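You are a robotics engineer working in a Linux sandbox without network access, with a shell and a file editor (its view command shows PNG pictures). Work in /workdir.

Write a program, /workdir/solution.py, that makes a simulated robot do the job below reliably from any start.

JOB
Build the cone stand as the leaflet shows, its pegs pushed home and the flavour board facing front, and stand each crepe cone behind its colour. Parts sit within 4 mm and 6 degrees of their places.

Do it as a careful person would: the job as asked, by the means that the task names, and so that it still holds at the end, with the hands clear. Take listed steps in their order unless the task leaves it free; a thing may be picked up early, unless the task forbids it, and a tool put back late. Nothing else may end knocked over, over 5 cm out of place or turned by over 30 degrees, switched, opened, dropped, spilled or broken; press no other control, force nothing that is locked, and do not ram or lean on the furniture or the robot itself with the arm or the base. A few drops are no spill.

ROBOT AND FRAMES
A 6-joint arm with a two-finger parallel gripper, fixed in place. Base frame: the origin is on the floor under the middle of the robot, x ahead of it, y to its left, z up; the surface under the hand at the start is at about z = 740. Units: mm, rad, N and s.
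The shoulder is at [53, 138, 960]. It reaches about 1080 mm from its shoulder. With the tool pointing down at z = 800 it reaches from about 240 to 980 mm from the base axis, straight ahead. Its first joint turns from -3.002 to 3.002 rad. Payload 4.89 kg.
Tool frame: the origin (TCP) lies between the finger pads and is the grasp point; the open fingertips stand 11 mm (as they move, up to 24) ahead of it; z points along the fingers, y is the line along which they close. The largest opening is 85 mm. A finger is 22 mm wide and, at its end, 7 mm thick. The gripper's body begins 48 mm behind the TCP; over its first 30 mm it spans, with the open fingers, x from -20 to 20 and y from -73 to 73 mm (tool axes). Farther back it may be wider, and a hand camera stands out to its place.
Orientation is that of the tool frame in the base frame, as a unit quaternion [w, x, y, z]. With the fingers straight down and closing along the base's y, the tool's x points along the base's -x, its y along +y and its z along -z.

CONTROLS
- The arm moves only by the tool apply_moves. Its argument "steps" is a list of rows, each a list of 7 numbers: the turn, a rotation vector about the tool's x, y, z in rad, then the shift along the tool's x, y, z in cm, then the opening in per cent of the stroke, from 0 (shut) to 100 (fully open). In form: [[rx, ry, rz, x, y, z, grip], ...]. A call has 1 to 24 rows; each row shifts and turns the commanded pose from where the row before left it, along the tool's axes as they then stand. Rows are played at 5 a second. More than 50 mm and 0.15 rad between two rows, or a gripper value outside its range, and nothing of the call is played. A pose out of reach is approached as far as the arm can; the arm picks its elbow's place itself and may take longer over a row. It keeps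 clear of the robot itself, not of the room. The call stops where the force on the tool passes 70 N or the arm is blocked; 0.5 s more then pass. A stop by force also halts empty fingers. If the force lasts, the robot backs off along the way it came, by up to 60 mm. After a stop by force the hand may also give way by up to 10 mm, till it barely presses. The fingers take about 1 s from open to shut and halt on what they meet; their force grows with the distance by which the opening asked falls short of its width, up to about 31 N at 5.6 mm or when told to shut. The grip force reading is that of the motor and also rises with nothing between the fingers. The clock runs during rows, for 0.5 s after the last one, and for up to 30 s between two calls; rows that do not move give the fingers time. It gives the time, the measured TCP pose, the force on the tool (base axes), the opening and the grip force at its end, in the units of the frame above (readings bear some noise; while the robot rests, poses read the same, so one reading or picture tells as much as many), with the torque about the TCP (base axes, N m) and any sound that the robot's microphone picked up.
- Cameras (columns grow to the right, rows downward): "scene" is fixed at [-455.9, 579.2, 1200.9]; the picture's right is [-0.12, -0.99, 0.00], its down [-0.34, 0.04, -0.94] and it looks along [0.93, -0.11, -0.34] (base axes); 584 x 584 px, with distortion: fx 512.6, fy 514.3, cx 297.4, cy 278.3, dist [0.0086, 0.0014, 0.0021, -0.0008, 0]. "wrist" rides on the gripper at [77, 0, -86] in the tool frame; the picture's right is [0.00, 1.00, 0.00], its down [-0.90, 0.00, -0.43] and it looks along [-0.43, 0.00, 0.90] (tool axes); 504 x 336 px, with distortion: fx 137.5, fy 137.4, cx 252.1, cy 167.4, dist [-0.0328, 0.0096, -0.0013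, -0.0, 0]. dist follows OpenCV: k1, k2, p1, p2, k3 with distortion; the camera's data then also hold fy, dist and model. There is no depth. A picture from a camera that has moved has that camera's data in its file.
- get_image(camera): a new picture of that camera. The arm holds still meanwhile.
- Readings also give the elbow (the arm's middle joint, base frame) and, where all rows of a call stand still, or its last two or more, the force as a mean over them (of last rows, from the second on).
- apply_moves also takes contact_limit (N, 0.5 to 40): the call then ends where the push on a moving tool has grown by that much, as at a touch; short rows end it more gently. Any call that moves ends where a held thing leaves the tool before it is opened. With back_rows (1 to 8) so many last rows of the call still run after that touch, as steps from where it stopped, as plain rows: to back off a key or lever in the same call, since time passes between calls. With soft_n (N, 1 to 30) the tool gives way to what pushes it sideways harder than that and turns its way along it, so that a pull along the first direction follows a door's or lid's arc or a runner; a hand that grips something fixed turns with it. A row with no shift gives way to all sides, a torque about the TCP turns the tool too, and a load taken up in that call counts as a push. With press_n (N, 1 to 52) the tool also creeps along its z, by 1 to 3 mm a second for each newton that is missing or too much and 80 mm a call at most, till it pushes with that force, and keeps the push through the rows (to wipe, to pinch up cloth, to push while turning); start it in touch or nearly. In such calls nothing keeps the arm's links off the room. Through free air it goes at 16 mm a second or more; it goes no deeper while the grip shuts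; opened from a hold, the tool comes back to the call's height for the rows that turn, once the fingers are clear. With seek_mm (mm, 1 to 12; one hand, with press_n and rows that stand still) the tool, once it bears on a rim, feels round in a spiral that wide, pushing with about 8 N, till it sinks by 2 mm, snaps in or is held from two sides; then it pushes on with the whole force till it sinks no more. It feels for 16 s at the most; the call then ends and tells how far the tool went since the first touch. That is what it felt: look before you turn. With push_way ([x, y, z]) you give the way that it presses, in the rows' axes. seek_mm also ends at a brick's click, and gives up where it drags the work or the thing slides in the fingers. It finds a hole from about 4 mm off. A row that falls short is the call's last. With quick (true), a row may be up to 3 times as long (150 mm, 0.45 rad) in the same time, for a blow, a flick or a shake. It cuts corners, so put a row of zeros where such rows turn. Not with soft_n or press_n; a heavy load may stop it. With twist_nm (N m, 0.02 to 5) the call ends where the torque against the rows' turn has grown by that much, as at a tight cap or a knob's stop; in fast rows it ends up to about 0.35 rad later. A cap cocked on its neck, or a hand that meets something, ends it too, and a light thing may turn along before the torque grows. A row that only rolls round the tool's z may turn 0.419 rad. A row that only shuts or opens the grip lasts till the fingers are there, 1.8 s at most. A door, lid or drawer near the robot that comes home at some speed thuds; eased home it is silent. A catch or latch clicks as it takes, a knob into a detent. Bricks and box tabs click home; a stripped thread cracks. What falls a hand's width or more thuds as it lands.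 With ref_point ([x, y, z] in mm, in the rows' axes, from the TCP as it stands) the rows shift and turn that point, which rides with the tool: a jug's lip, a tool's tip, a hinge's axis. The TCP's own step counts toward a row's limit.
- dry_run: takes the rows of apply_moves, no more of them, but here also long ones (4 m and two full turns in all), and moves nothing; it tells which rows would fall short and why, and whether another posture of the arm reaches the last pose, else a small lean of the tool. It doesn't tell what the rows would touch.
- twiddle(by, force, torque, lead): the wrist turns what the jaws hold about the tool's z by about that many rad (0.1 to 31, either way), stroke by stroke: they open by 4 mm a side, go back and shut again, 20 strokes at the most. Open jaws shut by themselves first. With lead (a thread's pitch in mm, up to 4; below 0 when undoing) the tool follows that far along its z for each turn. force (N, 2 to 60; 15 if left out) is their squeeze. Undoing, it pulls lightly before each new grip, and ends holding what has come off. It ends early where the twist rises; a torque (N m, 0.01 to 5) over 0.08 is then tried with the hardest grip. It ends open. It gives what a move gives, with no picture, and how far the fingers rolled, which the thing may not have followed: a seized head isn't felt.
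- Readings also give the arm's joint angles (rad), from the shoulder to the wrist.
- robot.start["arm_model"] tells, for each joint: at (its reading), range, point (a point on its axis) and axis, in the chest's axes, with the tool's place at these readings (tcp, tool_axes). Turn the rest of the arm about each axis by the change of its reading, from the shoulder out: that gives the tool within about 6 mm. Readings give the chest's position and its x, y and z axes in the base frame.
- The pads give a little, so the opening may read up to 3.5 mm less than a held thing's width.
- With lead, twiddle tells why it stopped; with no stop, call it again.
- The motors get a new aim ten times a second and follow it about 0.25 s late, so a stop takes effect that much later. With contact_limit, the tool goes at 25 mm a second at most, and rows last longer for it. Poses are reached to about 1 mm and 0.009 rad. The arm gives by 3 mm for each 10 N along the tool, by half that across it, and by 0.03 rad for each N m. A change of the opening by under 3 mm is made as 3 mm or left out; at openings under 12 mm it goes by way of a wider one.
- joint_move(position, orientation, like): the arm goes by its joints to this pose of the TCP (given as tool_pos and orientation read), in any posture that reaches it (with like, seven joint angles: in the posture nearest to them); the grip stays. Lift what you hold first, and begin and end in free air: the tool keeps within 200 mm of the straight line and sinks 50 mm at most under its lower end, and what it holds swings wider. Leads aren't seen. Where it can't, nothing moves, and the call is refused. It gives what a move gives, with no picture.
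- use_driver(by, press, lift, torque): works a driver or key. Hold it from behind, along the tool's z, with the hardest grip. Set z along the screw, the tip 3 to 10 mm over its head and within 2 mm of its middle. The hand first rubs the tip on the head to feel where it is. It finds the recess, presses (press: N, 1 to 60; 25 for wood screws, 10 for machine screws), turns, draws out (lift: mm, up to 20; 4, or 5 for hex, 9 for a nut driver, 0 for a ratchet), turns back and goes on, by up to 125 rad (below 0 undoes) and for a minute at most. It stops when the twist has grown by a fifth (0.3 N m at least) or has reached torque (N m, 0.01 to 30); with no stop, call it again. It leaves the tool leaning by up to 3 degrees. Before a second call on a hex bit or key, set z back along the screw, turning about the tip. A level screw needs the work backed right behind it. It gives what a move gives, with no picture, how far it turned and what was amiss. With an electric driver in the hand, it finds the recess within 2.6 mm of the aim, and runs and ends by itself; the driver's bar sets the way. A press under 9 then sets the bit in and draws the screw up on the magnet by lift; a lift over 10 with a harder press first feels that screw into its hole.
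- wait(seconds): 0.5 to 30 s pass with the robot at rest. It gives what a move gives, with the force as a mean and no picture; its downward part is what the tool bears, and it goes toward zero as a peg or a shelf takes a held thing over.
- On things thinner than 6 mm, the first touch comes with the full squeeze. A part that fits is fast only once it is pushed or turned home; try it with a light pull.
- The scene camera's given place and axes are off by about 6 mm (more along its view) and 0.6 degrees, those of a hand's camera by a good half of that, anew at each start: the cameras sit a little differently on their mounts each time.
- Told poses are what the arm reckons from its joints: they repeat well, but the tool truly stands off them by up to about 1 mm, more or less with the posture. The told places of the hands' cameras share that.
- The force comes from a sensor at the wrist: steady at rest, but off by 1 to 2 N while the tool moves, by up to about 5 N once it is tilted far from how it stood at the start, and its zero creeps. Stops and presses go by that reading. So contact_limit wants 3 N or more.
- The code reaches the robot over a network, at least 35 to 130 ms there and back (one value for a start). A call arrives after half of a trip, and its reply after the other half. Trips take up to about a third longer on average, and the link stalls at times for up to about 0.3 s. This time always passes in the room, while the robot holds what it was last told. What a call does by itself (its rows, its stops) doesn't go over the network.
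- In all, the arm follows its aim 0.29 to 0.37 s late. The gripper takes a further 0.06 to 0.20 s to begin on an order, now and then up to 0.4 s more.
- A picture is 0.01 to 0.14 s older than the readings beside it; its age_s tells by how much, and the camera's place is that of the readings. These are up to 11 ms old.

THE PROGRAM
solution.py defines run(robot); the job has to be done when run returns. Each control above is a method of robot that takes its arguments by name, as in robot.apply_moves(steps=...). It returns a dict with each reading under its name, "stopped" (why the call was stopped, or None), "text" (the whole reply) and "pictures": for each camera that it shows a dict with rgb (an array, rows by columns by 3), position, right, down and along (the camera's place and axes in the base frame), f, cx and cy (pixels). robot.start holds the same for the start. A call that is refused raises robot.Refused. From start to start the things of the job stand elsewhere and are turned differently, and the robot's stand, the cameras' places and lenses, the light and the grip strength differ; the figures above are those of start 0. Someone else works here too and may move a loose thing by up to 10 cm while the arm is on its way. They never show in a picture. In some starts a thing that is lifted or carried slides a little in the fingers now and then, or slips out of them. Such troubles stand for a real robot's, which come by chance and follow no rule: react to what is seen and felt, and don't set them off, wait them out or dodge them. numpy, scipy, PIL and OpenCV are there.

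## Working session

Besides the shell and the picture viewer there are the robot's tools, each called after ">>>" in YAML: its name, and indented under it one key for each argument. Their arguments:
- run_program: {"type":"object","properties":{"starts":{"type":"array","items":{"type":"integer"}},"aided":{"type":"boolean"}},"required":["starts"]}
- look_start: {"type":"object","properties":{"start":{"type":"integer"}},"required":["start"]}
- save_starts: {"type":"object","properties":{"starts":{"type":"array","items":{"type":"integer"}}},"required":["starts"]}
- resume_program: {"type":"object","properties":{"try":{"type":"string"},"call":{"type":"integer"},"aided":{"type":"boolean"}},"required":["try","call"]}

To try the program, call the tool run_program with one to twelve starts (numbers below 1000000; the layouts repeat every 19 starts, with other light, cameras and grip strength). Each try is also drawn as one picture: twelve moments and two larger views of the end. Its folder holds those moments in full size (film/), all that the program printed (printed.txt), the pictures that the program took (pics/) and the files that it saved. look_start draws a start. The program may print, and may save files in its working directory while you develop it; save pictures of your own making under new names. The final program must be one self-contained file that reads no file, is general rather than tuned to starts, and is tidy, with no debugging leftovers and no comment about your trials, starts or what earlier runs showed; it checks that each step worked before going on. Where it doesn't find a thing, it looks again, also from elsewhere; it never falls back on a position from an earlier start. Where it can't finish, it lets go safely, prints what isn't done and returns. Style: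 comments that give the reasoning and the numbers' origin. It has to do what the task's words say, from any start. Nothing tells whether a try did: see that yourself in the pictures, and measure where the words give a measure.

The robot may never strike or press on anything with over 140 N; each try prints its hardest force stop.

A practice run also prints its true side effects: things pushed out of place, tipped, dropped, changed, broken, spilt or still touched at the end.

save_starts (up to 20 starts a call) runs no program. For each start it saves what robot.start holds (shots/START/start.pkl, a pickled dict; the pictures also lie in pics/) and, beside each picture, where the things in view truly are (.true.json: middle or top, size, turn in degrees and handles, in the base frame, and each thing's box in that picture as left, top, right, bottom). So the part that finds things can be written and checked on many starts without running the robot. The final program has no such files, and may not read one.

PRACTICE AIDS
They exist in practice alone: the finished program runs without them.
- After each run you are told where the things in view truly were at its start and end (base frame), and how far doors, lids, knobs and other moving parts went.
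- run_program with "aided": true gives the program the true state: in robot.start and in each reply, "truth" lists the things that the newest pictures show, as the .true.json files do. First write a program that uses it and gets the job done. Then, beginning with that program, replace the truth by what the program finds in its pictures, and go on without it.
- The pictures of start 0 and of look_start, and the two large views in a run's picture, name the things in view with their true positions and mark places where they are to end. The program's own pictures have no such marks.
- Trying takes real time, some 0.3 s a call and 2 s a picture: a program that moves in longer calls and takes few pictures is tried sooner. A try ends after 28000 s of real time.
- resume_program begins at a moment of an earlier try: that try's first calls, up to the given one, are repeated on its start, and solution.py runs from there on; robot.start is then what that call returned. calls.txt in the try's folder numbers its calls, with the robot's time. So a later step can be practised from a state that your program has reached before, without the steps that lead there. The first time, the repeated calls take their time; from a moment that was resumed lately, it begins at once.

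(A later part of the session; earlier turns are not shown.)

```bash
cd /workdir && cat src/f_job.py
```

```text
# -------------------------------------------------------------------------------------- job

def slanted(end, rise):
    """Turns a long part about one of its ends so that the other one rises by so much."""
    return pose(end, rise / 2 / (end @ end) * np.cross(UP, end)) @ pose(-end)


class Job(Planner):
    """Takes the parts and puts them in their seats."""
    ATTEMPTS = 12  # for one step; each regrip and each search after a drop counts as one

    # ---------------------------------------------------------------------------- taking

    def choose(self, name, seat):
        """The loose part for this seat: one that has fallen, else the nearest."""
        for thing in self.loose:
            if not thing.known:
                self.search(thing)
        parts = [t for t in self.loose if t.name == name]
        unread = [t for t in parts if not t.colour
                  and (name == "cone" or name == "board" and self.upright(t))]
        if unread:
            place = np.mean([t.place for t in unread], 0)
            views = self.look_around(place, 230 if name == "board" else 300, 130)
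            for thing in unread:
                thing.known = self.spot(thing, views)
            if name == "board":
                self.read_board(unread[0], views)
            else:
                self.read_cones(unread, views)
            trace("colours", *[t.colour for t in unread])
            if not all(t.known and t.colour for t in unread):
                for thing in unread:
                    thing.colour = None
                raise Trouble(f"the colours of the {name} could not be read")
        if name == "cone":
            board = next(t for t in self.built if t.name == "board")
            parts = [t for t in parts
                     if t.colour == board.colour[round(seat[0, 3] / HOLE_PITCH) + 1]]
        if not parts:
            self.survey()
            raise Trouble(f"a {name} is missing")
        return min(parts, key=lambda t: (self.upright(t),
                                         norm(t.place - (self.plinth.at @ seat)[:3, 3])))

    def approach(self, thing, seat):
        """Comes down over the part in two stages, measuring it at each, till it is seen to stay
        where it is. Returns the grip, and the way back from it that clears the part."""
        for _ in range(5):
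            grip = self.plan(thing, seat)
            self.arm.opening = grip.opening
            skin = put(inv(grip.tool), thing.shape.skin)
            back = pose((skin[abs(skin[:, 0]) < 20, 2].min() - 8 - tip_reach(grip.opening)) * UP)
            # Right over the board the camera would see only its edge.
            aside = -40 * thing.at[:3, 1] * (thing.name == "board" and grip.width < 10)
            for height, slack in ((70, 8), (0, 3)):
                before = thing.at @ grip.tool
                view = self.look_from(shifted(before @ back, height * UP + aside))
                if not self.spot(thing, [view]):
                    thing.known = False
                    raise Trouble(f"the {thing.name} is no longer where it was")
                if thing.name == "cone" and not thing.colour:
                    raise Trouble("the cones have been moved")
                if norm(put(thing.at @ grip.tool, X * 30) - put(before, X * 30)) > slack:
                    break
            else:
                return grip, back
        raise Trouble(f"the {thing.name} could not be measured")

    def close(self, grip):
        """Closes the fingers and returns their width. A cone is felt for in steps, each from
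        open, as the jaws leave out small changes. 1.1 N holds it without sliding; the nearer
        the opening comes to the one that would crush it, the less force is made do with."""
        arm = self.arm
        if not grip.shut:
            return arm.grip(0)
        for more, enough in ((.7, 1.8), (.3, 1.1), (.1, .9), (-.1, .5)):
            arm.grip(grip.shut + more)
            trace("closing", arm.opening, arm.width, arm.reading["gripper_force"])
            if arm.reading["gripper_force"] >= enough:
                return arm.width
            arm.grip(grip.opening)
        return arm.grip(grip.shut - .3)

    def shove(self, tool, stroke):
        arm = self.arm
        arm.opening = 0.
        self.travel(shifted(tool, 50 * UP))
        # A shelf tips at under 1 N, so 4 N means that it has met something.
        if arm.go(tool, step=5, contact_limit=4):
            arm.go(shifted(tool, stroke), step=5, contact_limit=4)
        arm.by(pose(50 * UP - 3 * stroke / norm(stroke)), step=10)

    def take(self, thing, seat):
        arm = self.arm
        try:
            grip, back = self.approach(thing, seat)
        except NoGrip:
            shove = thing.name == "shelf" and abs(thing.at[2, 2]) < .55 and self.plan_shove(thing)
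            if shove:
                self.shove(*shove)
            raise
        tool = thing.at @ grip.tool
        thing.known = False  # till it is held, as the fingers may upset it
        self.failures.append(tool)  # likewise
        arm.move(tool @ back, step=20)
        if not arm.go(tool, step=5, contact_limit=6):
            if norm((arm.at - tool)[:3, 3]) > 3:
                raise Trouble(f"the fingers met something on their way to the {thing.name}")
            arm.by(pose(2 * UP))  # off the table: the fingertips advance as they shut
        width = self.close(grip)
        trace("gripped", width, arm.reading["gripper_force"], arm.force)
        if not grip.width - 2.5 < width < grip.widest:
            raise Trouble(f"the fingers missed the {thing.name}")
        self.loose.remove(thing)
        left_behind = thing.copy()
        self.held, self.grip, self.hold = thing, grip, inv(arm.at) @ thing.at
        self.square()
        thing.known, thing.sunk, arm.least_width = True, 0., grip.width - 2.6
        arm.move(shifted(arm.aim, min(LIFTS[thing.name], 80) * UP), step=10)
        trace("lifted", arm.width, arm.force)
        # A cone is held too lightly for the fingers to feel whether it has come along.
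        view = self.look()
        if not self.see_held(view) and agreement([left_behind], [view], self.things) > SURE:
            raise Dropped(f"the {thing.name} has stayed behind")
        self.failures.pop()

    def release(self, known):
        """Books the held part as loose, at the pose in which it left the fingers."""
        thing, self.held, self.arm.least_width = self.held, None, -np.inf
        thing.at, thing.known = self.arm.at @ self.hold, known
        self.loose.append(thing)
        return thing

    def let_go(self, known=True):
        self.release(known)
        self.arm.grip(self.grip.widest + 3.5)
        self.arm.move(self.arm.aim @ pose((self.grip.pads[2, 3] - 57) * UP), step=8)

    def set_down(self, at):
        """Puts the held part down for the time being. It is looked at anew before it is used."""
        # A cone that goes back into the tray starts with its tip over its hole.
        above = shifted(at, (90 if self.held.name == "cone" and lean_of(at) < .1 else 25) * UP)
        self.see_held(self.look_from(above @ inv(self.hold)))
        self.bring(above, step=10)
        if self.bring(shifted(at, 8 * UP), step=5, contact_limit=3):
            self.poke(shifted(at, -12 * UP * (self.held.name != "cone")), 3)
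        self.arm.by(pose(self.arm.force.clip(0, 3) * UP / 3))
        self.let_go(known=False)

    # --------------------------------------------------------------------------- placing

    def tool_for(self, seat, offset=(0, 0, 0)):
        """The tool pose that puts the held part at the seat, plus an offset in the stand's axes."""
        return self.plinth.at @ pose(offset) @ seat @ inv(self.hold)

    def miss(self, seat):
        """How far the held part stands from its seat, in the stand's axes."""
        return (inv(self.plinth.at) @ self.arm.at @ self.hold - seat)[:3, 3]

    def hover(self, seat, offset):
        """Brings the held part near its seat, and measures both till neither changes."""
        for extra in (40, 0, 0, 0, 0):
            goal = self.tool_for(seat, offset + extra * UP)
            if goal[2, 2] > -.5:
                raise Trouble(f"the {self.held.name} has swung in the fingers")
            view = self.look_from(goal)
            self.see_held(view)
            if not self.see_stand([view]):
                self.see_stand(self.look_around(self.plinth.place, 440))
            elif not extra and norm((self.tool_for(seat, offset) - goal)[:3, 3]) < 1.5:
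                return
        raise Trouble(f"the {self.held.name} could not be lined up")

    def bring(self, at, **options):
        """Moves the held part to this pose."""
        return self.arm.by(at @ inv(self.arm.at @ self.hold), **options)

    def poke(self, at, limit=4):
        """Moves the held part slowly to this pose, and tells whether it met nothing."""
        return self.bring(at, step=1.5, contact_limit=limit)

    def expect(self, seat, slack=4):
        """Checks that the held part has come to rest at its seat."""
        trace("after", self.miss(seat), self.arm.force, self.arm.torque)
        if norm(self.miss(seat)) > slack:
            self.arm.by(pose(35 * UP), step=4)
            raise Trouble(f"the {self.held.name} did not go home")

    def near_end(self, end):
        """Of the held part's two ends, the one toward the camera."""
        return max(end, -end, key=lambda e: put(self.hold, e)[0])

    def dip(self, start, end, by):
        """Centres the held part's lower end at its start pose, and lowers it from there."""
        arm = self.arm
        if not self.bring(shifted(start, 6 * UP), step=5, contact_limit=5):
            trace("DIP STOPPED", self.held.name, arm.force)
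            return False
        arm.centre(put(self.hold, end), put(start, end))
        trace("centred", put(inv(start) @ arm.at @ self.hold, end) - end, turn_of(inv(start) @ arm.at @ self.hold))
        return self.poke(shifted(arm.at @ self.hold, by))

    def find_groove(self, seat, lean, end, short, across, line_up):
        """Dips one corner of a plate into its groove, so far short of the groove's end. The
        groove is 1.2 mm wider than the plate, so tries 0.8 mm apart can't step over it.
        Returns the pose in which the plate's foot is level with the rim."""
        for i, side in enumerate((0, .8, -.8, 1.6, -1.6, 2.4, -2.4, 3.2, -3.2)):
            if i == 0 or i % 2:  # a landing on the rim may shift the plate in the fingers
                line_up()
            rim = self.plinth.at @ seat @ pose(side * across + GROOVE_DEPTH * UP, lean)
            start = rim @ pose(5 * UP - short * end / norm(end)) @ slanted(end, 15)
            if self.dip(start, end, -(9.5 if norm(lean) else 12) * rim[:3, 2]):
                return rim
            self.arm.by(pose(12 * UP), step=4)
        raise Trouble(f"the {self.held.name} did not find its groove")

    def set_cheek(self, seat):
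        """One corner first, then to that end of the groove, then level and down."""
        rim = self.find_groove(seat, 0 * X, 70 * Y, 4.5, X,
                               lambda: self.hover(seat, (GROOVE_DEPTH + 14) * UP))
        self.bring(rim @ pose(.8 * Y - 7 * UP) @ slanted(70 * Y, 13), step=2)
        trace("wall", self.miss(seat), self.arm.force, self.arm.torque)
        self.poke(rim @ pose(1.2 * Y - 8 * UP), 6)
        self.poke(rim @ pose(-(GROOVE_DEPTH + 6) * UP), 8)
        self.expect(seat)

    def set_shelf(self, seat):
        """Onto one tenon after the other: the cheeks have play in their grooves, so the first
        one leans along when the second slot is brought over its tenon."""
        end = self.near_end(CHEEK_X * X)
        firsts, seconds = [0, .7, -.7, 1.4, -1.4], [0, .7, -.7, 1.4, -1.4]
        while firsts and seconds:
            self.hover(seat, (TENON_HEIGHT + 14) * UP + 55 * np.sign(seat[1, 3]) * Y)
            top = self.plinth.at @ seat @ pose(TENON_HEIGHT * UP)
            second = top @ pose(seconds[0] * X)
            hold = self.hold
            if not (self.dip(top @ pose((firsts[0], 0, 3)) @ slanted(end, 9), end, -9 * UP)
                    and self.has_kept(hold)):
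                firsts.pop(0)
            elif not (self.poke(second @ pose(-6 * UP) @ slanted(end, 9))
                      and self.poke(second @ pose(-7 * UP)) and self.has_kept(hold)):
                seconds.pop(0)
            else:
                self.poke(top @ pose(-(TENON_HEIGHT + 5) * UP), 8)
                return self.expect(seat)
            self.arm.by(pose(14 * UP), step=4)
        raise Trouble("the shelf did not find its tenons")

    def has_kept(self, hold):
        """A shelf whose end lands on a tenon turns in the pads before the force stops the move:
        by about 0.04 rad, where one that only rubs on the tenon turns by 0.01 at most."""
        self.see_held(self.look())
        return norm(turn_of(inv(hold) @ self.hold)) < .02

    def set_peg(self, seat):
        """Feels for the shelf with the peg, and slides it along the shelf till it binds. Its
        shank is 21 mm long, so it starts 25 mm out."""
        arm, out = self.arm, seat[:3, 0]
        self.hover(seat, 27 * out + 14 * UP)
        if self.poke(self.plinth.at @ pose(25 * out - 8 * UP) @ seat, 3):
            arm.by(pose(self.plinth.at[:3, :3] @ (8 * out)), step=4)
            raise Trouble("the peg did not meet the shelf")
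        height = self.miss(seat)[2]
        trace("height", height)
        self.hold = self.hold @ pose(-height * UP)
        pads = self.grip.pads[:3, 3]
        arm.centre(pads, put(self.tool_for(seat, 25 * out + .5 * UP), pads))
        # The stand begins to slide at about 6 N.
        self.poke(self.plinth.at @ pose(-1 * out + .5 * UP) @ seat, 4)
        trace("pushed", self.miss(seat))
        if self.miss(seat) @ out > 19:
            arm.by(pose(self.plinth.at[:3, :3] @ (12 * out)), step=3)
            raise Trouble("the peg did not enter its hole")

    def regrip_board(self):
        """Seen edge-on, the board doesn't show whether it has slid or swung in the fingers. So it
        is pressed level on the front shelf, and gripped anew while it stands there."""
        arm = self.arm
        self.hover(LEDGE, 40 * UP)
        if self.bring(self.plinth.at @ pose(-8 * UP) @ LEDGE, step=3, contact_limit=12):
            raise Trouble("the board did not meet the shelf")
        trace("felt", self.miss(LEDGE), arm.force, arm.torque)
        arm.grip(self.grip.widest + 3.5)
        arm.go(self.tool_for(LEDGE), step=3, rest=1, contact_limit=6)
        arm.grip(0)
        self.hold = inv(arm.at) @ self.plinth.at @ LEDGE
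        self.square()
        arm.move(shifted(arm.aim, 20 * UP), step=8)

    def set_board(self, seat):
        """Leaning, the board goes 4.5 mm into its groove, where it stands by itself. A swing may
        have shifted it lengthwise by 10 mm, so the groove's end is felt for."""
        def line_up():
            self.regrip_board()
            self.hover(seat, (GROOVE_DEPTH + 14) * UP - 20 * Y)

        end = self.near_end(90 * X)
        rim = self.find_groove(seat @ pose(-.45 * Y), LEAN, end, 14, Y, line_up)
        way, along = end / norm(end), -np.inf
        for _ in range(3):  # rubbing can end the move too, but hardly twice at one place
            self.bring(rim @ pose(10 * way - 4.5 * UP) @ slanted(end, 13), step=1.05,
                       contact_limit=3)
            last, along = along, (put(inv(rim) @ self.arm.at @ self.hold, end) - end) @ way
            trace("wall", along, self.miss(seat), self.arm.force, self.arm.torque)
            if not last + 1.5 < along < -1.5:
                break
        self.poke(rim @ pose((along + .9) * way - 4.5 * UP), 6)
        trace("in", self.miss(seat), self.arm.force, self.arm.torque)

    def set_cone(self, seat):
        """The tip has 16 mm to spare all round, and the cone centres itself as it sinks."""
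        self.hover(seat, (CONE_SINKS + 12) * UP)
        self.arm.move(self.tool_for(seat, 25 * UP), step=8, contact_limit=3)
        self.see_held(self.look())
        self.poke(self.plinth.at @ pose(-1 * UP) @ seat, 3)
        self.expect(seat, 7)

    # ------------------------------------------------------------- pressing and checking

    def flat_hand(self, seat):
        """A function that gives the pose of the hand at a seat, with its fingertips at a point
        of the seat's frame and closing along its x, the way round that suits the last joint."""
        def tool(tips, width=0, yaw=QUARTER):
            return self.plinth.at @ seat @ Grip(0, width, tips, yaw).tool

        if abs(self.arm.posture(tool(0 * X))[1]) < 2.6:
            return tool
        return lambda tips, width=0: tool(tips, width, -QUARTER)

    def press_peg(self, peg, seat):
        """The stand is too light to take the push, so the fingers pinch the peg's head against
        the tenon. They pass over the shank, and follow the middle of what is between them.
        The peg is home when their opening is that of head and tenon together."""
        arm, tool, home = self.arm, self.flat_hand(seat), PEG_HEAD[1] - PEG_HEAD[0] + 9
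        proud = max((inv(self.plinth.at @ seat) @ peg.at)[0, 3], 0)

        def pinch(proud):
            return tool((PEG_HEAD[1] + (proud - home) / 2, 0, 9.5), home)

        arm.opening = home + proud + 14
        self.see_stand([self.look_from(shifted(pinch(proud), 25 * UP))])
        arm.move(shifted(pinch(proud), 15 * UP), step=10)
        arm.move(pinch(proud), step=3, contact_limit=6)
        for left in np.linspace(proud, 0, int(proud / 3.5) + 2):
            arm.opening = home + left
            arm.move(pinch(left), rest=2)
        width = arm.grip(0)
        trace("pinched", proud, width, arm.reading["gripper_force"], arm.force)
        arm.grip(width + 10)
        arm.move(shifted(arm.aim, 30 * UP), step=10)
        return abs(width - home) < 2.5

    def press_board(self, board, seat):
        """With shut fingers, pushes the board upright so that it sinks, and presses on both of
        its ends to feel their height. An end that rides on the rim is pushed off it."""
        arm, tool, top = self.arm, self.flat_hand(seat), BOARD_HEIGHT

        def nudge(start, end):
            self.travel(tool((*start, top + 30)))
            arm.move(tool((*start, top + 3)), step=5, contact_limit=4)
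            arm.go(tool((*end, top + 3)), step=2, contact_limit=4)
            arm.move(tool((*np.add(start, end) / 2, top + 30)), step=8)

        def height(x):
            arm.move(tool((x, -9, top + 30)), step=15)
            if arm.go(tool((x, -9, top + 8)), step=5, contact_limit=4):
                arm.go(tool((x, -9, top - 4)), step=2, contact_limit=6)
            felt = (arm.at - tool((x, -9, top)))[2, 3]
            arm.move(tool((x, -9, top + 30)), step=10)
            return felt

        arm.opening = 0.
        self.see_stand([self.look_from(tool((0, -36, top + 60)))])
        # A finger is 22 mm wide, and the two are 14 mm thick together.
        nudge((0, -36), (0, -16.5))
        for _ in range(2):
            left, right = height(-60), height(60)
            trace("board top", left, right)
            if abs(left - right) < 5:
                break
            side = np.sign(right - left)
            trace("BOARD HIGH", left, right)
            nudge((side * 122, -9), (side * 96.5, -9))
        return max(abs(left), abs(right)) < 2.5

    def check(self, thing, seat):
        """Whether a part that needs no push is in its seat. One picture is unsure along its line
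        of sight, so a doubt is settled from four sides."""
        views = [self.look_from(shifted(self.arm.aim, 15 * UP))]
        self.see_stand(views)
        return self.sits(thing, seat, views) or self.sits(thing, seat, self.look_stand_over())

    def look_stand_over(self):
        views = self.look_around(self.plinth.place, 400)
        self.see_stand(views)
        return views

    def sits(self, thing, seat, views):
        """Whether the part is seen in its seat."""
        trial, others = thing.copy(self.plinth.at @ seat), self.without(thing)
        unmoved = agreement([trial], views, others)
        score = fit([trial], views, others, (3, 3, 3, .03, .03, .03), frame=level(trial.middle))
        shift, turn = trial.offset(self.plinth.at @ seat)
        trace("sits", unmoved, score, shift, turn)
        shift[2] /= thing.shape.rough  # seen from above, a cone's height is unsure
        return unmoved > max(SEEN, score - .1) or score > SEEN and norm(shift) < 4.5 and turn < .09

    def nearly_seated(self, thing, seat):
        """Whether a loose part lies so near its seat that at most a push is lacking."""
        shift, turn = thing.offset(self.plinth.at @ seat)
        middle, slack, slant = {"peg": ((8.5, 0, 0), (11, 2.5, 3), .15),
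                                "board": ((0, -2, 7), (25, 12, 9), .4)}.get(thing.name, (0, 3, .08))
        return turn < slant and all(abs(shift @ (self.plinth.at @ seat)[:3, :3] - middle) < slack)

    def unbuild(self, thing):
        trace("UNBUILD", thing.name)
        self.built.remove(thing)
        self.loose.append(thing)
        thing.known = False

    def review(self):
        """Looks the stand over, and takes back steps whose parts have been upset. Only those of
        the kind that came last can be: the others are held by what came after them."""
        exposed = [t for t in self.built
                   if t.name == self.built[-1].name and t.name in ("cheek", "shelf", "cone")]
        if exposed:
            views = self.look_stand_over()
            for thing in exposed:
                if not self.sits(thing, STEPS[thing.step][1], views):
                    self.unbuild(thing)

    # ----------------------------------------------------------------------------- steps

    def open_steps(self):
        return sorted(set(range(len(STEPS))) - {thing.step for thing in self.built})

    def attempt(self, step):
        """Brings a part to this step's seat, or to a stop on its way there."""
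        name, seat = STEPS[step]
        thing = self.held or self.choose(name, seat)
        if self.held or not self.nearly_seated(thing, seat):
            if not self.held:
                self.take(thing, seat)
            seat, stop = self.destination(seat)
            if seat is None:
                return self.set_down(stop)
            getattr(self, "set_" + name)(seat)
            self.let_go()
        self.loose.remove(thing)
        self.built.append(thing)
        thing.step, done = step, False
        try:
            done = getattr(self, "press_" + name, self.check)(thing, seat)
        finally:
            if done:
                thing.at = self.plinth.at @ seat
            else:
                self.unbuild(thing)

    def recover(self, trouble):
        """Gets the hand clear after a failed attempt."""
        arm = self.arm
        if isinstance(trouble, Dropped) and self.held:
            if self.held.name != "cone" or not self.see_held(self.look()):
                thing = self.release(known=False)
                thing.at = shifted(thing.at, (self.table - thing.skin[:, 2].min()) * UP)
        if not self.held and self.gaps(arm.at, arm.width, arm.width, self.obstacles()).min() < 60:
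            arm.grip(min(arm.width + 8, 85))
            arm.go(arm.pulled_in(shifted(arm.aim @ pose(-30 * UP), 60 * UP)), step=15)

    def build(self):
        """Works through the open steps, and looks the stand over after a drop and at the end."""
        self.survey()
        attempts, reviews, trouble = [0] * len(STEPS), 0, None
        while self.open_steps():
            step = self.open_steps()[0]
            attempts[step] += 1
            if attempts[step] > self.ATTEMPTS:
                raise Trouble(f"the {STEPS[step][0]} could not be put in its place")
            try:
                if trouble:
                    last, trouble = trouble, None
                    self.recover(last)
                    if isinstance(last, Dropped):
                        self.review()
                        step = self.open_steps()[0]
                self.attempt(step)
                if not self.open_steps() and reviews < 2:
                    reviews += 1
                    self.review()
            except Trouble as error:
                trace("DROPPED" if isinstance(error, Dropped) else "TROUBLE", STEPS[step][0], error, self.arm.at[:3, 3])
                print(f"Setback: {error}.")
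                trouble = error

    def withdraw(self):
        """Puts down what is still held, and takes the hand back to where it began."""
        try:
            self.recover(None)
            if self.held:
                holes = [at for at in self.holes if self.held.name == "cone"
                         and not self.is_taken(self.held.copy(at))]
                self.set_down(self.easiest(self.held, holes[0], self.grip, self.obstacles(),
                                           tool=inv(self.hold))[1] if holes else self.as_it_hangs())
            self.travel(tool_pose(self.arm.robot.start))
        except Trouble as trouble:
            self.recover(trouble)


def run(robot):
    job = Job(robot)
    for stage in (job.build, job.withdraw):
        try:
            stage()
        except Exception as error:  # whatever ends the job, the hand still has to get clear
            trace("STOPPED", __import__("traceback").format_exc())
            print(f"Stopped early: {error}.")
    lacking = [STEPS[step][0] for step in job.open_steps()]
    print(f"Not in place: {', '.join(lacking)}." if lacking else "The stand is built and filled.")
```

```bash
cd /workdir && cat src/a_geometry.py
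```

```text
"""Builds the cone stand in the leaflet's order and fills it with the crepe cones.

Every part is found by its colours in the hand camera and then measured by fitting the edges
of its shape. Each part is measured again just before it is gripped, in the fingers, and
after it is let go. All places of the stand are reckoned from the plinth, whose board groove
marks the front. Units: mm, rad, N. Poses are 4 x 4 matrices.
"""
import copy
import itertools

import cv2
import numpy as np
from scipy.ndimage import gaussian_filter1d
from scipy.optimize import linear_sum_assignment
from scipy.spatial import KDTree
from scipy.spatial.distance import cdist
from scipy.spatial.transform import Rotation

X, Y, UP = np.eye(3)


class Trouble(Exception):
    """A step has gone wrong in a way that calls for another attempt, or for stopping."""


class Dropped(Trouble):
    """The part has slipped out of the fingers."""


class NoGrip(Trouble):
    """The part lies so that the hand can't take it."""


# ------------------------------------------------------------------------------------ poses

def pose(place=(0, 0, 0), turn=(0, 0, 0)):
    """The pose with this origin and this rotation vector."""
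    m = np.eye(4)
    m[:3, :3] = Rotation.from_rotvec(np.array(turn, float)).as_matrix()
    m[:3, 3] = place
    return m


def level(place, yaw=0.):
    return pose(place, (0, 0, yaw))


def inv(m):
    return np.linalg.inv(m)


def put(m, points):
    return np.asarray(points, float) @ m[:3, :3].T + m[:3, 3]


def shifted(m, by):
    """The pose moved along the base's axes."""
    return pose(by) @ m


def turn_of(m):
    return Rotation.from_matrix(m[:3, :3]).as_rotvec()


def yaw_of(m):
    return np.arctan2(m[1, 0], m[0, 0])


def lean_of(m):
    return np.arccos(np.clip(m[2, 2], -1, 1))


def wrap(angle):
    return (angle + np.pi) % (2 * np.pi) - np.pi


def heading(yaw):
    return np.array([np.cos(yaw), np.sin(yaw), 0.])


def norm(v, axis=None):
    return np.linalg.norm(v, axis=axis)


def turned(m, count):
    """The pose, turned about its own z in so many even steps."""
    return [m @ level(0, 2 * np.pi * i / count) for i in range(count)]


def blend(poses):
    """The mean of poses that lie close together."""
    return pose(np.mean([m[:3, 3] for m in poses], 0),
                Rotation.from_matrix([m[:3, :3] for m in poses]).mean().as_rotvec())


# ----------------------------------------------------------------------------------- shapes

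def oblong(x, y, length, width, cut=0.):
    """The outline of a rectangle round (x, y), with its corners cut off if asked."""
    a, b = length / 2, width / 2
    if cut:
        half = [(a - cut, -b), (a, cut - b), (a, b - cut), (a - cut, b)]
    else:
        half = [(a, -b), (a, b)]
    return np.vstack([half, -np.array(half)]) + (x, y)


def circle(x, y, radius, n=24):
    t = np.arange(n) * 2 * np.pi / n
    return np.c_[x + radius * np.cos(t), y + radius * np.sin(t)]


def spread(length, step):
    """Fractions along an edge, about a step apart and clear of its rounded ends."""
    n = max(1, int((length - 2) / step))
    return .5 + (np.arange(n) - (n - 1) / 2) * step / length


# Stands an outline drawn in (y, z) upright, with its thickness along x.
UPRIGHT = np.array([[0., 0, 1, 0], [1, 0, 0, 0], [0, 1, 0, 0], [0, 0, 0, 1]])


class Prism:
    """An outline with holes, drawn out from one height to another. The lower face may have
    loops of its own: others where holes taper, or none where its edges don't show."""
    CELLS = 4  # per mm, in the raster that tells what is solid

    def __init__(self, loops, low, high, frame=np.eye(4), under=None):
        self.loops = [np.array(loop, float) for loop in loops]
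        self.frame, self.under = frame, self.loops if under is None else under
        self.low = np.r_[self.loops[0].min(0), low]
        self.high = np.r_[self.loops[0].max(0), high]
        size = np.ceil((self.high - self.low)[:2] * self.CELLS).astype(int) + 2
        self.raster = np.zeros(size[::-1], np.uint8)
        for i, loop in enumerate(self.under or self.loops):
            corners = np.round((loop - self.low[:2]) * self.CELLS).astype(np.int32)
            cv2.fillPoly(self.raster, [corners], int(i == 0))

    def hides(self, points, eye):
        """Which of the points lie behind the prism as seen from the eye."""
        back = inv(self.frame)
        start = put(back, points)
        ray = put(back, eye) - start
        ray[abs(ray) < 1e-9] = 1e-9
        t0, t1 = (self.low - start) / ray, (self.high - start) / ray
        enter = np.maximum(np.minimum(t0, t1).max(1), 0)
        leave = np.minimum(np.maximum(t0, t1).min(1), 1)
        hit = enter < leave
        t = enter[hit, None] + (leave - enter)[hit, None] * np.linspace(.01, .99, 24)
        at = start[hit, None, :2] + t[..., None] * ray[hit, None, :2] - self.low[:2]
        cell = np.round(at * self.CELLS).astype(int)
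        hit[hit] = self.raster[cell[..., 1], cell[..., 0]].any(1)
        return hit

    def edges(self, step):
        """Points on the edges, each with the edge's direction and a way out of the solid."""
        rows = []
        low, high = self.low[2], self.high[2]
        for z, up, k, loop in ([(high, 1, *each) for each in enumerate(self.loops)]
                               + [(low, -1, *each) for each in enumerate(self.under)]):
            side = np.roll(loop, -1, 0) - loop
            length = norm(side, 1)
            along = side / length[:, None]
            sense = np.sign(np.sum(loop[:, 0] * side[:, 1] - loop[:, 1] * side[:, 0]))
            out = (-sense if k else sense) * np.c_[along[:, 1], -along[:, 0]]
            for i, corner in enumerate(loop):
                if length[i] > 2.5:
                    rows += [[*(corner + f * side[i]), z, *along[i], 0, *out[i], up]
                             for f in spread(length[i], step)]
                # Short edges get their points closer, as they alone fix a plate seen edge-on.
                if k == 0 and up < 0 and out[i] @ out[i - 1] < .8:
                    rows += [[*corner, low + f * (high - low), 0, 0, 1, *(out[i] + out[i - 1]), 0]
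                             for f in spread(high - low, min(step, (high - low) / 12))]
        rows = np.array(rows).reshape(-1, 3, 3) @ self.frame[:3, :3].T
        rows[:, 0] += self.frame[:3, 3]
        return rows

    def face(self):
        """Points 4 mm apart on the upper end face."""
        cells = np.argwhere(self.raster[::4 * self.CELLS, ::4 * self.CELLS])[:, ::-1]
        return put(self.frame, np.c_[4 * cells + self.low[:2], np.full(len(cells), self.high[2])])


class Shape:
    """A part made of prisms. Its origin is the middle of its underside."""
    rough = 1.

    def __init__(self, *prisms, step=3.):
        self.prisms = prisms
        if step:
            self.rows = np.vstack([p.edges(step) for p in prisms])
            self.skin = np.vstack([self.rows[:, 0]] + [p.face() for p in prisms])
            self.middle = (self.skin.min(0) + self.skin.max(0)) / 2

    def edges(self, eye):
        return self.rows

    def hides(self, points, eye):
        return np.any([p.hides(points, eye) for p in self.prisms], 0)


class ConeShape:
    """A crepe cone, with its origin at its tip. Its outline depends on where the eye is."""
    RIM, SLEEVE, TOP = 129., 104., 139.
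    rough = 2.  # its rim waves by 2 mm, so edges are matched twice as loosely

    def __init__(self):
        self.skin = np.vstack([self.ring(z, 36, 0)[:, 0] for z in np.arange(self.RIM, 0, -8)]
                              + [np.c_[circle(0, 0, r), np.full(24, z)]
                                 for r, z in ((19, self.RIM + 6), (8, self.TOP))])
        self.middle = self.TOP / 2 * UP
        self.cream = np.vstack([np.c_[circle(0, 0, r, 12), np.full(12, self.TOP - .6 * r)]
                                for r in (3, 6, 9)])
        self.crepe = np.vstack([np.c_[circle(0, 0, r), np.full(24, z)] for r, z in (
            (24.6, 109), (25, 116), (25.4, 123), (23, self.RIM))])

    def radius(self, z):
        return np.interp(z, [0, self.SLEEVE, self.RIM], [2, 23.8, 25.2])

    def ring(self, z, n, up):
        out = np.c_[circle(0, 0, 1, n), np.zeros(n)]
        return np.stack([out * self.radius(z) + z * UP, np.cross(UP, out), out + up * UP], 1)

    def edges(self, eye):
        rows = [self.ring(self.RIM, 48, 1), self.ring(self.SLEEVE, 36, 0)]
        slope = .21
        z = np.arange(4, self.RIM - 4, 3.)
        # The line of sight grazes the flank where the flank's normal is square to it.
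        grazing = (self.radius(0) + slope * eye[2]) / max(norm(eye[:2]), 1e-6)
        if abs(grazing) < .9:
            for side in (-1, 1):
                out = heading(np.arctan2(eye[1], eye[0]) + side * np.arccos(grazing))
                at = self.radius(z)[:, None] * out + z[:, None] * UP
                rows.append(np.stack(np.broadcast_arrays(at, UP + slope * out, 2 * out), 1))
        return np.vstack(rows)

    def hides(self, points, eye):
        far = norm(eye - points, 1)[:, None]
        ray = (eye - points) / far
        nearest = -(points[:, :2] * ray[:, :2]).sum(1) / ((ray[:, :2] ** 2).sum(1) + 1e-9)
        at_rim = (self.RIM - 1 - points[:, 2]) / np.where(abs(ray[:, 2]) < 1e-6, 1e-6, ray[:, 2])
        t = np.c_[at_rim, nearest[:, None] + np.linspace(-30, 30, 13)].clip(1, far)
        at = points[:, None] + t[..., None] * ray[:, None]
        inside = (at[..., 2] > 0) & (at[..., 2] < self.RIM)
        return (inside & (norm(at[..., :2], 2) < self.radius(at[..., 2]) - .3)).any(1)


# The kit's measures, from close pictures of its parts. In the plinth's frame x runs to the
# right and y to the back, as seen from the stand's front.
PLINTH_TOP = 26.
GROOVE_DEPTH = 18.
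CHEEK_X, CHEEK_Y, BOARD_Y = 112., 10., -76.
TENON_Y, TENON_HEIGHT = 37., 30.
SHOULDERS = (92., 132.)  # front and back, over the cheek's foot
SHELF_THICK = 12.
HOLE_PITCH = 68.
PEG_HEAD = (2.5, 18.5)  # its span along the peg's x; the shank points to -x
BOARD_HEIGHT = 58.


def cheek_outline():
    """The stepped outline of a cheek and the two peg holes in its tenons."""
    outline, holes = [(-70, 0), (70, 0)], []
    for y, z in ((TENON_Y, SHOULDERS[1]), (-TENON_Y, SHOULDERS[0])):
        top = z + TENON_HEIGHT
        outline += [(69.7 if y > 0 else 0, z), (y + 12.9, z), (y + 12.9, top - 3.2),
                    (y + 9.7, top), (y - 9.7, top), (y - 12.9, top - 3.2), (y - 12.9, z),
                    (0 if y > 0 else -69.7, z)]
        holes.append(oblong(y, z + 16.7, 11.5, 11.2))
    return [outline] + holes


def shelf_outline(radius):
    """A shelf's outline, its two slots, and its three holes with the radius of one face."""
    return ([oblong(0, 0, 290, 55.9, 3)] + [oblong(x, 0, 10.2, 27.4) for x in (-CHEEK_X, CHEEK_X)]
            + [circle(x, 0, radius) for x in (-HOLE_PITCH, 0, HOLE_PITCH)])


PLINTH = Shape(Prism([oblong(0, 0, 280, 180), oblong(0, BOARD_Y, 180.9, 8.6)]
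                     + [oblong(x, CHEEK_Y, 9.1, 139.9) for x in (-CHEEK_X, CHEEK_X)],
                     0, PLINTH_TOP, under=[]), step=4.)
CHEEK = Shape(Prism(cheek_outline(), -4.3, 4.3, UPRIGHT), step=5.)
SHELF = Shape(Prism(shelf_outline(18.2), 0, SHELF_THICK, under=shelf_outline(15.7)))
PEG = Shape(Prism([oblong(10.5, 0, 15.4, 15.2)], 0, 15.9),
            Prism([[(2.8, -4.9), (2.8, 4.9), (-13.5, 4.9), (-18, 2.6), (-18, -2.6), (-13.5, -4.9)]],
                  0, 7.2), step=1.5)
BOARD = Shape(Prism([oblong(0, 0, 180, 8)], 0, BOARD_HEIGHT))
CONE = ConeShape()
RACK = Shape(Prism([oblong(0, 0, 96, 160)], 0, 20))
HOLDER = Shape(Prism([oblong(0, 0, 120, 40)], 0, 20))
TRAY_HOLES = [(x, y) for x in (-75, 0, 75) for y in (-37, 37)]
TRAY = Shape(Prism([oblong(0, 0, 224, 144)] + [circle(*hole, 18.2) for hole in TRAY_HOLES], 70, 80),
             *[Prism([oblong(x, 0, 6, 144)], 0, 70) for x in (-109, 109)], step=5.)
LEAFLET = Shape(Prism([oblong(0, 150, 420, 300)], -2, 0, pose(turn=(1.06, 0, 0))), step=8.)


def lying(shape, about=X, angle=0.):
    """The pose of a part that is turned so, and rests on z = 0 with its middle over the origin."""
    at = pose(turn=angle * about)
    return shifted(at, (*-put(at, shape.middle)[:2], -put(at, shape.skin)[:, 2].min()))


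QUARTER = np.pi / 2
RESTS = {  # the ways in which each kind of part stays on a table
    "cheek": [lying(CHEEK, Y, a) for a in (QUARTER, -QUARTER)],
    "shelf": [lying(SHELF, X, a) for a in (0, np.pi, QUARTER, -QUARTER)],
    "peg": [lying(PEG), lying(PEG, Y, QUARTER)]
    + [lying(PEG, X, a) for a in (QUARTER, -QUARTER, np.pi)],
    "board": [lying(BOARD)] + [lying(BOARD, about, a) for about in (X, Y)
                               for a in (QUARTER, -QUARTER)] + [lying(BOARD, X, np.pi)],
    "cone": [lying(CONE, Y, QUARTER - .2)]}


def tip_reach(opening):
    """How far the fingertips stand ahead of the TCP: they swing on links of 57.5 mm, which
    gives the stated 11 mm when open and 24 mm when shut."""
    return np.sqrt(57.5 ** 2 - (opening / 2 - 5.7) ** 2) - 33


def hand_shape(opening):
    """The gripper in the tool's frame, grown by about 2 mm, to mask it in pictures."""
    half, tip = opening / 2, tip_reach(opening)
    prisms = [Prism([[(-45, -150), (45, -150), (45, -80), (22, -52), (-22, -52), (-45, -80)]],
                    -23, 23, UPRIGHT)]
    for side in (-1, 1):
        pad = [(half + 1, tip + 2), (half + 16, tip + 2), (half + 16, tip - 40),
               (half + 1, tip - 40)]
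        links = [(half - 1, tip - 36), (half + 35, tip - 43), (75, -90), (0, -90), (3, -75)]
        prisms += [Prism([np.array(pad) * (side, 1)], -13, 13, UPRIGHT),
                   Prism([np.array(links) * (side, 1)], -21, 21, UPRIGHT)]
    return Shape(*prisms, step=None)


def hand_boxes(width, opening):
    """The room that the hand takes up between two openings, as boxes in the tool's frame that
    are mirrored in y: x from, x to, y from, y to, z from, z to."""
    inner, half, tip = width / 2, opening / 2, tip_reach(width)
    return np.array([(-11, 11, inner, half + 8, tip - 6, tip),  # fingertip
                     (-11.5, 11.5, inner, half + 14, tip - 38, tip - 6),  # finger
                     (-18, 18, half, half + 32, tip - 55, tip - 38),  # its links
                     (-18, 18, 0, min(half + 45, 73), tip - 70, tip - 55),
                     (-20, 20, 0, 73, -103, tip - 70),
                     (-40, 40, 0, 40, -250, -103),  # body
                     (-58, -20, 0, 20, -122, -80),  # box on its back
                     (40, 104, 0, 16, -130, -84)])  # camera


def box_gaps(boxes, tool, points, floor):
    """How far each of the hand's boxes is from the points and from the floor's height."""
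    low, high = boxes[:, ::2], boxes[:, 1::2]
    at = put(inv(tool), points)
    at = at[at[:, 2] < 35]
    at[:, 1] = abs(at[:, 1])
    beyond = np.maximum(low - at[:, None], at[:, None] - high)
    gaps = (norm(beyond.clip(0), 2) + beyond.max(2).clip(None, 0)).min(0, initial=99)
    rise = np.array([tool[2, 0], -abs(tool[2, 1]), tool[2, 2]])
    return np.minimum(gaps, tool[2, 3] + np.minimum(low * rise, high * rise).sum(1) - floor)


def hand_points(opening):
    """Points all through the hand, its corners among them, in the tool's frame."""
    half = np.array([point for box in hand_boxes(opening, opening) for point in itertools.product(
        *np.linspace(box[::2], box[1::2], 3).T)])
    return np.vstack([half, half * (1, -1, 1)])


class Thing:
    """A part with the pose at which it was last seen, and how deep it stands in a holder."""

    def __init__(self, name, shape, at, sunk=0.):
        self.name, self.shape, self.at, self.sunk = name, shape, at, sunk
        self.known = True  # false while its pose is only a guess
        self.colour = None  # of a cone; of the board, its three colours from left to right
        self.step = None  # of the leaflet, once it is built in

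    @property
    def place(self):
        return self.at[:3, 3]

    @property
    def middle(self):
        return put(self.at, self.shape.middle)

    @property
    def skin(self):
        return put(self.at, self.shape.skin)

    def copy(self, at=None):
        return Thing(self.name, self.shape, self.at if at is None else at, self.sunk)

    def alike(self, at=None):
        """The poses in which it looks and serves the same as in this one."""
        at = self.at if at is None else at
        return turned(at, {"shelf": 2, "cone": 24}.get(self.name, 1))

    def offset(self, at):
        """How far it is shifted and turned from a pose."""
        shift = self.middle - put(at, self.shape.middle)
        if self.name == "cone":
            return shift, lean_of(inv(at) @ self.at)
        return shift, min(norm(turn_of(inv(at) @ m)) for m in self.alike())
```

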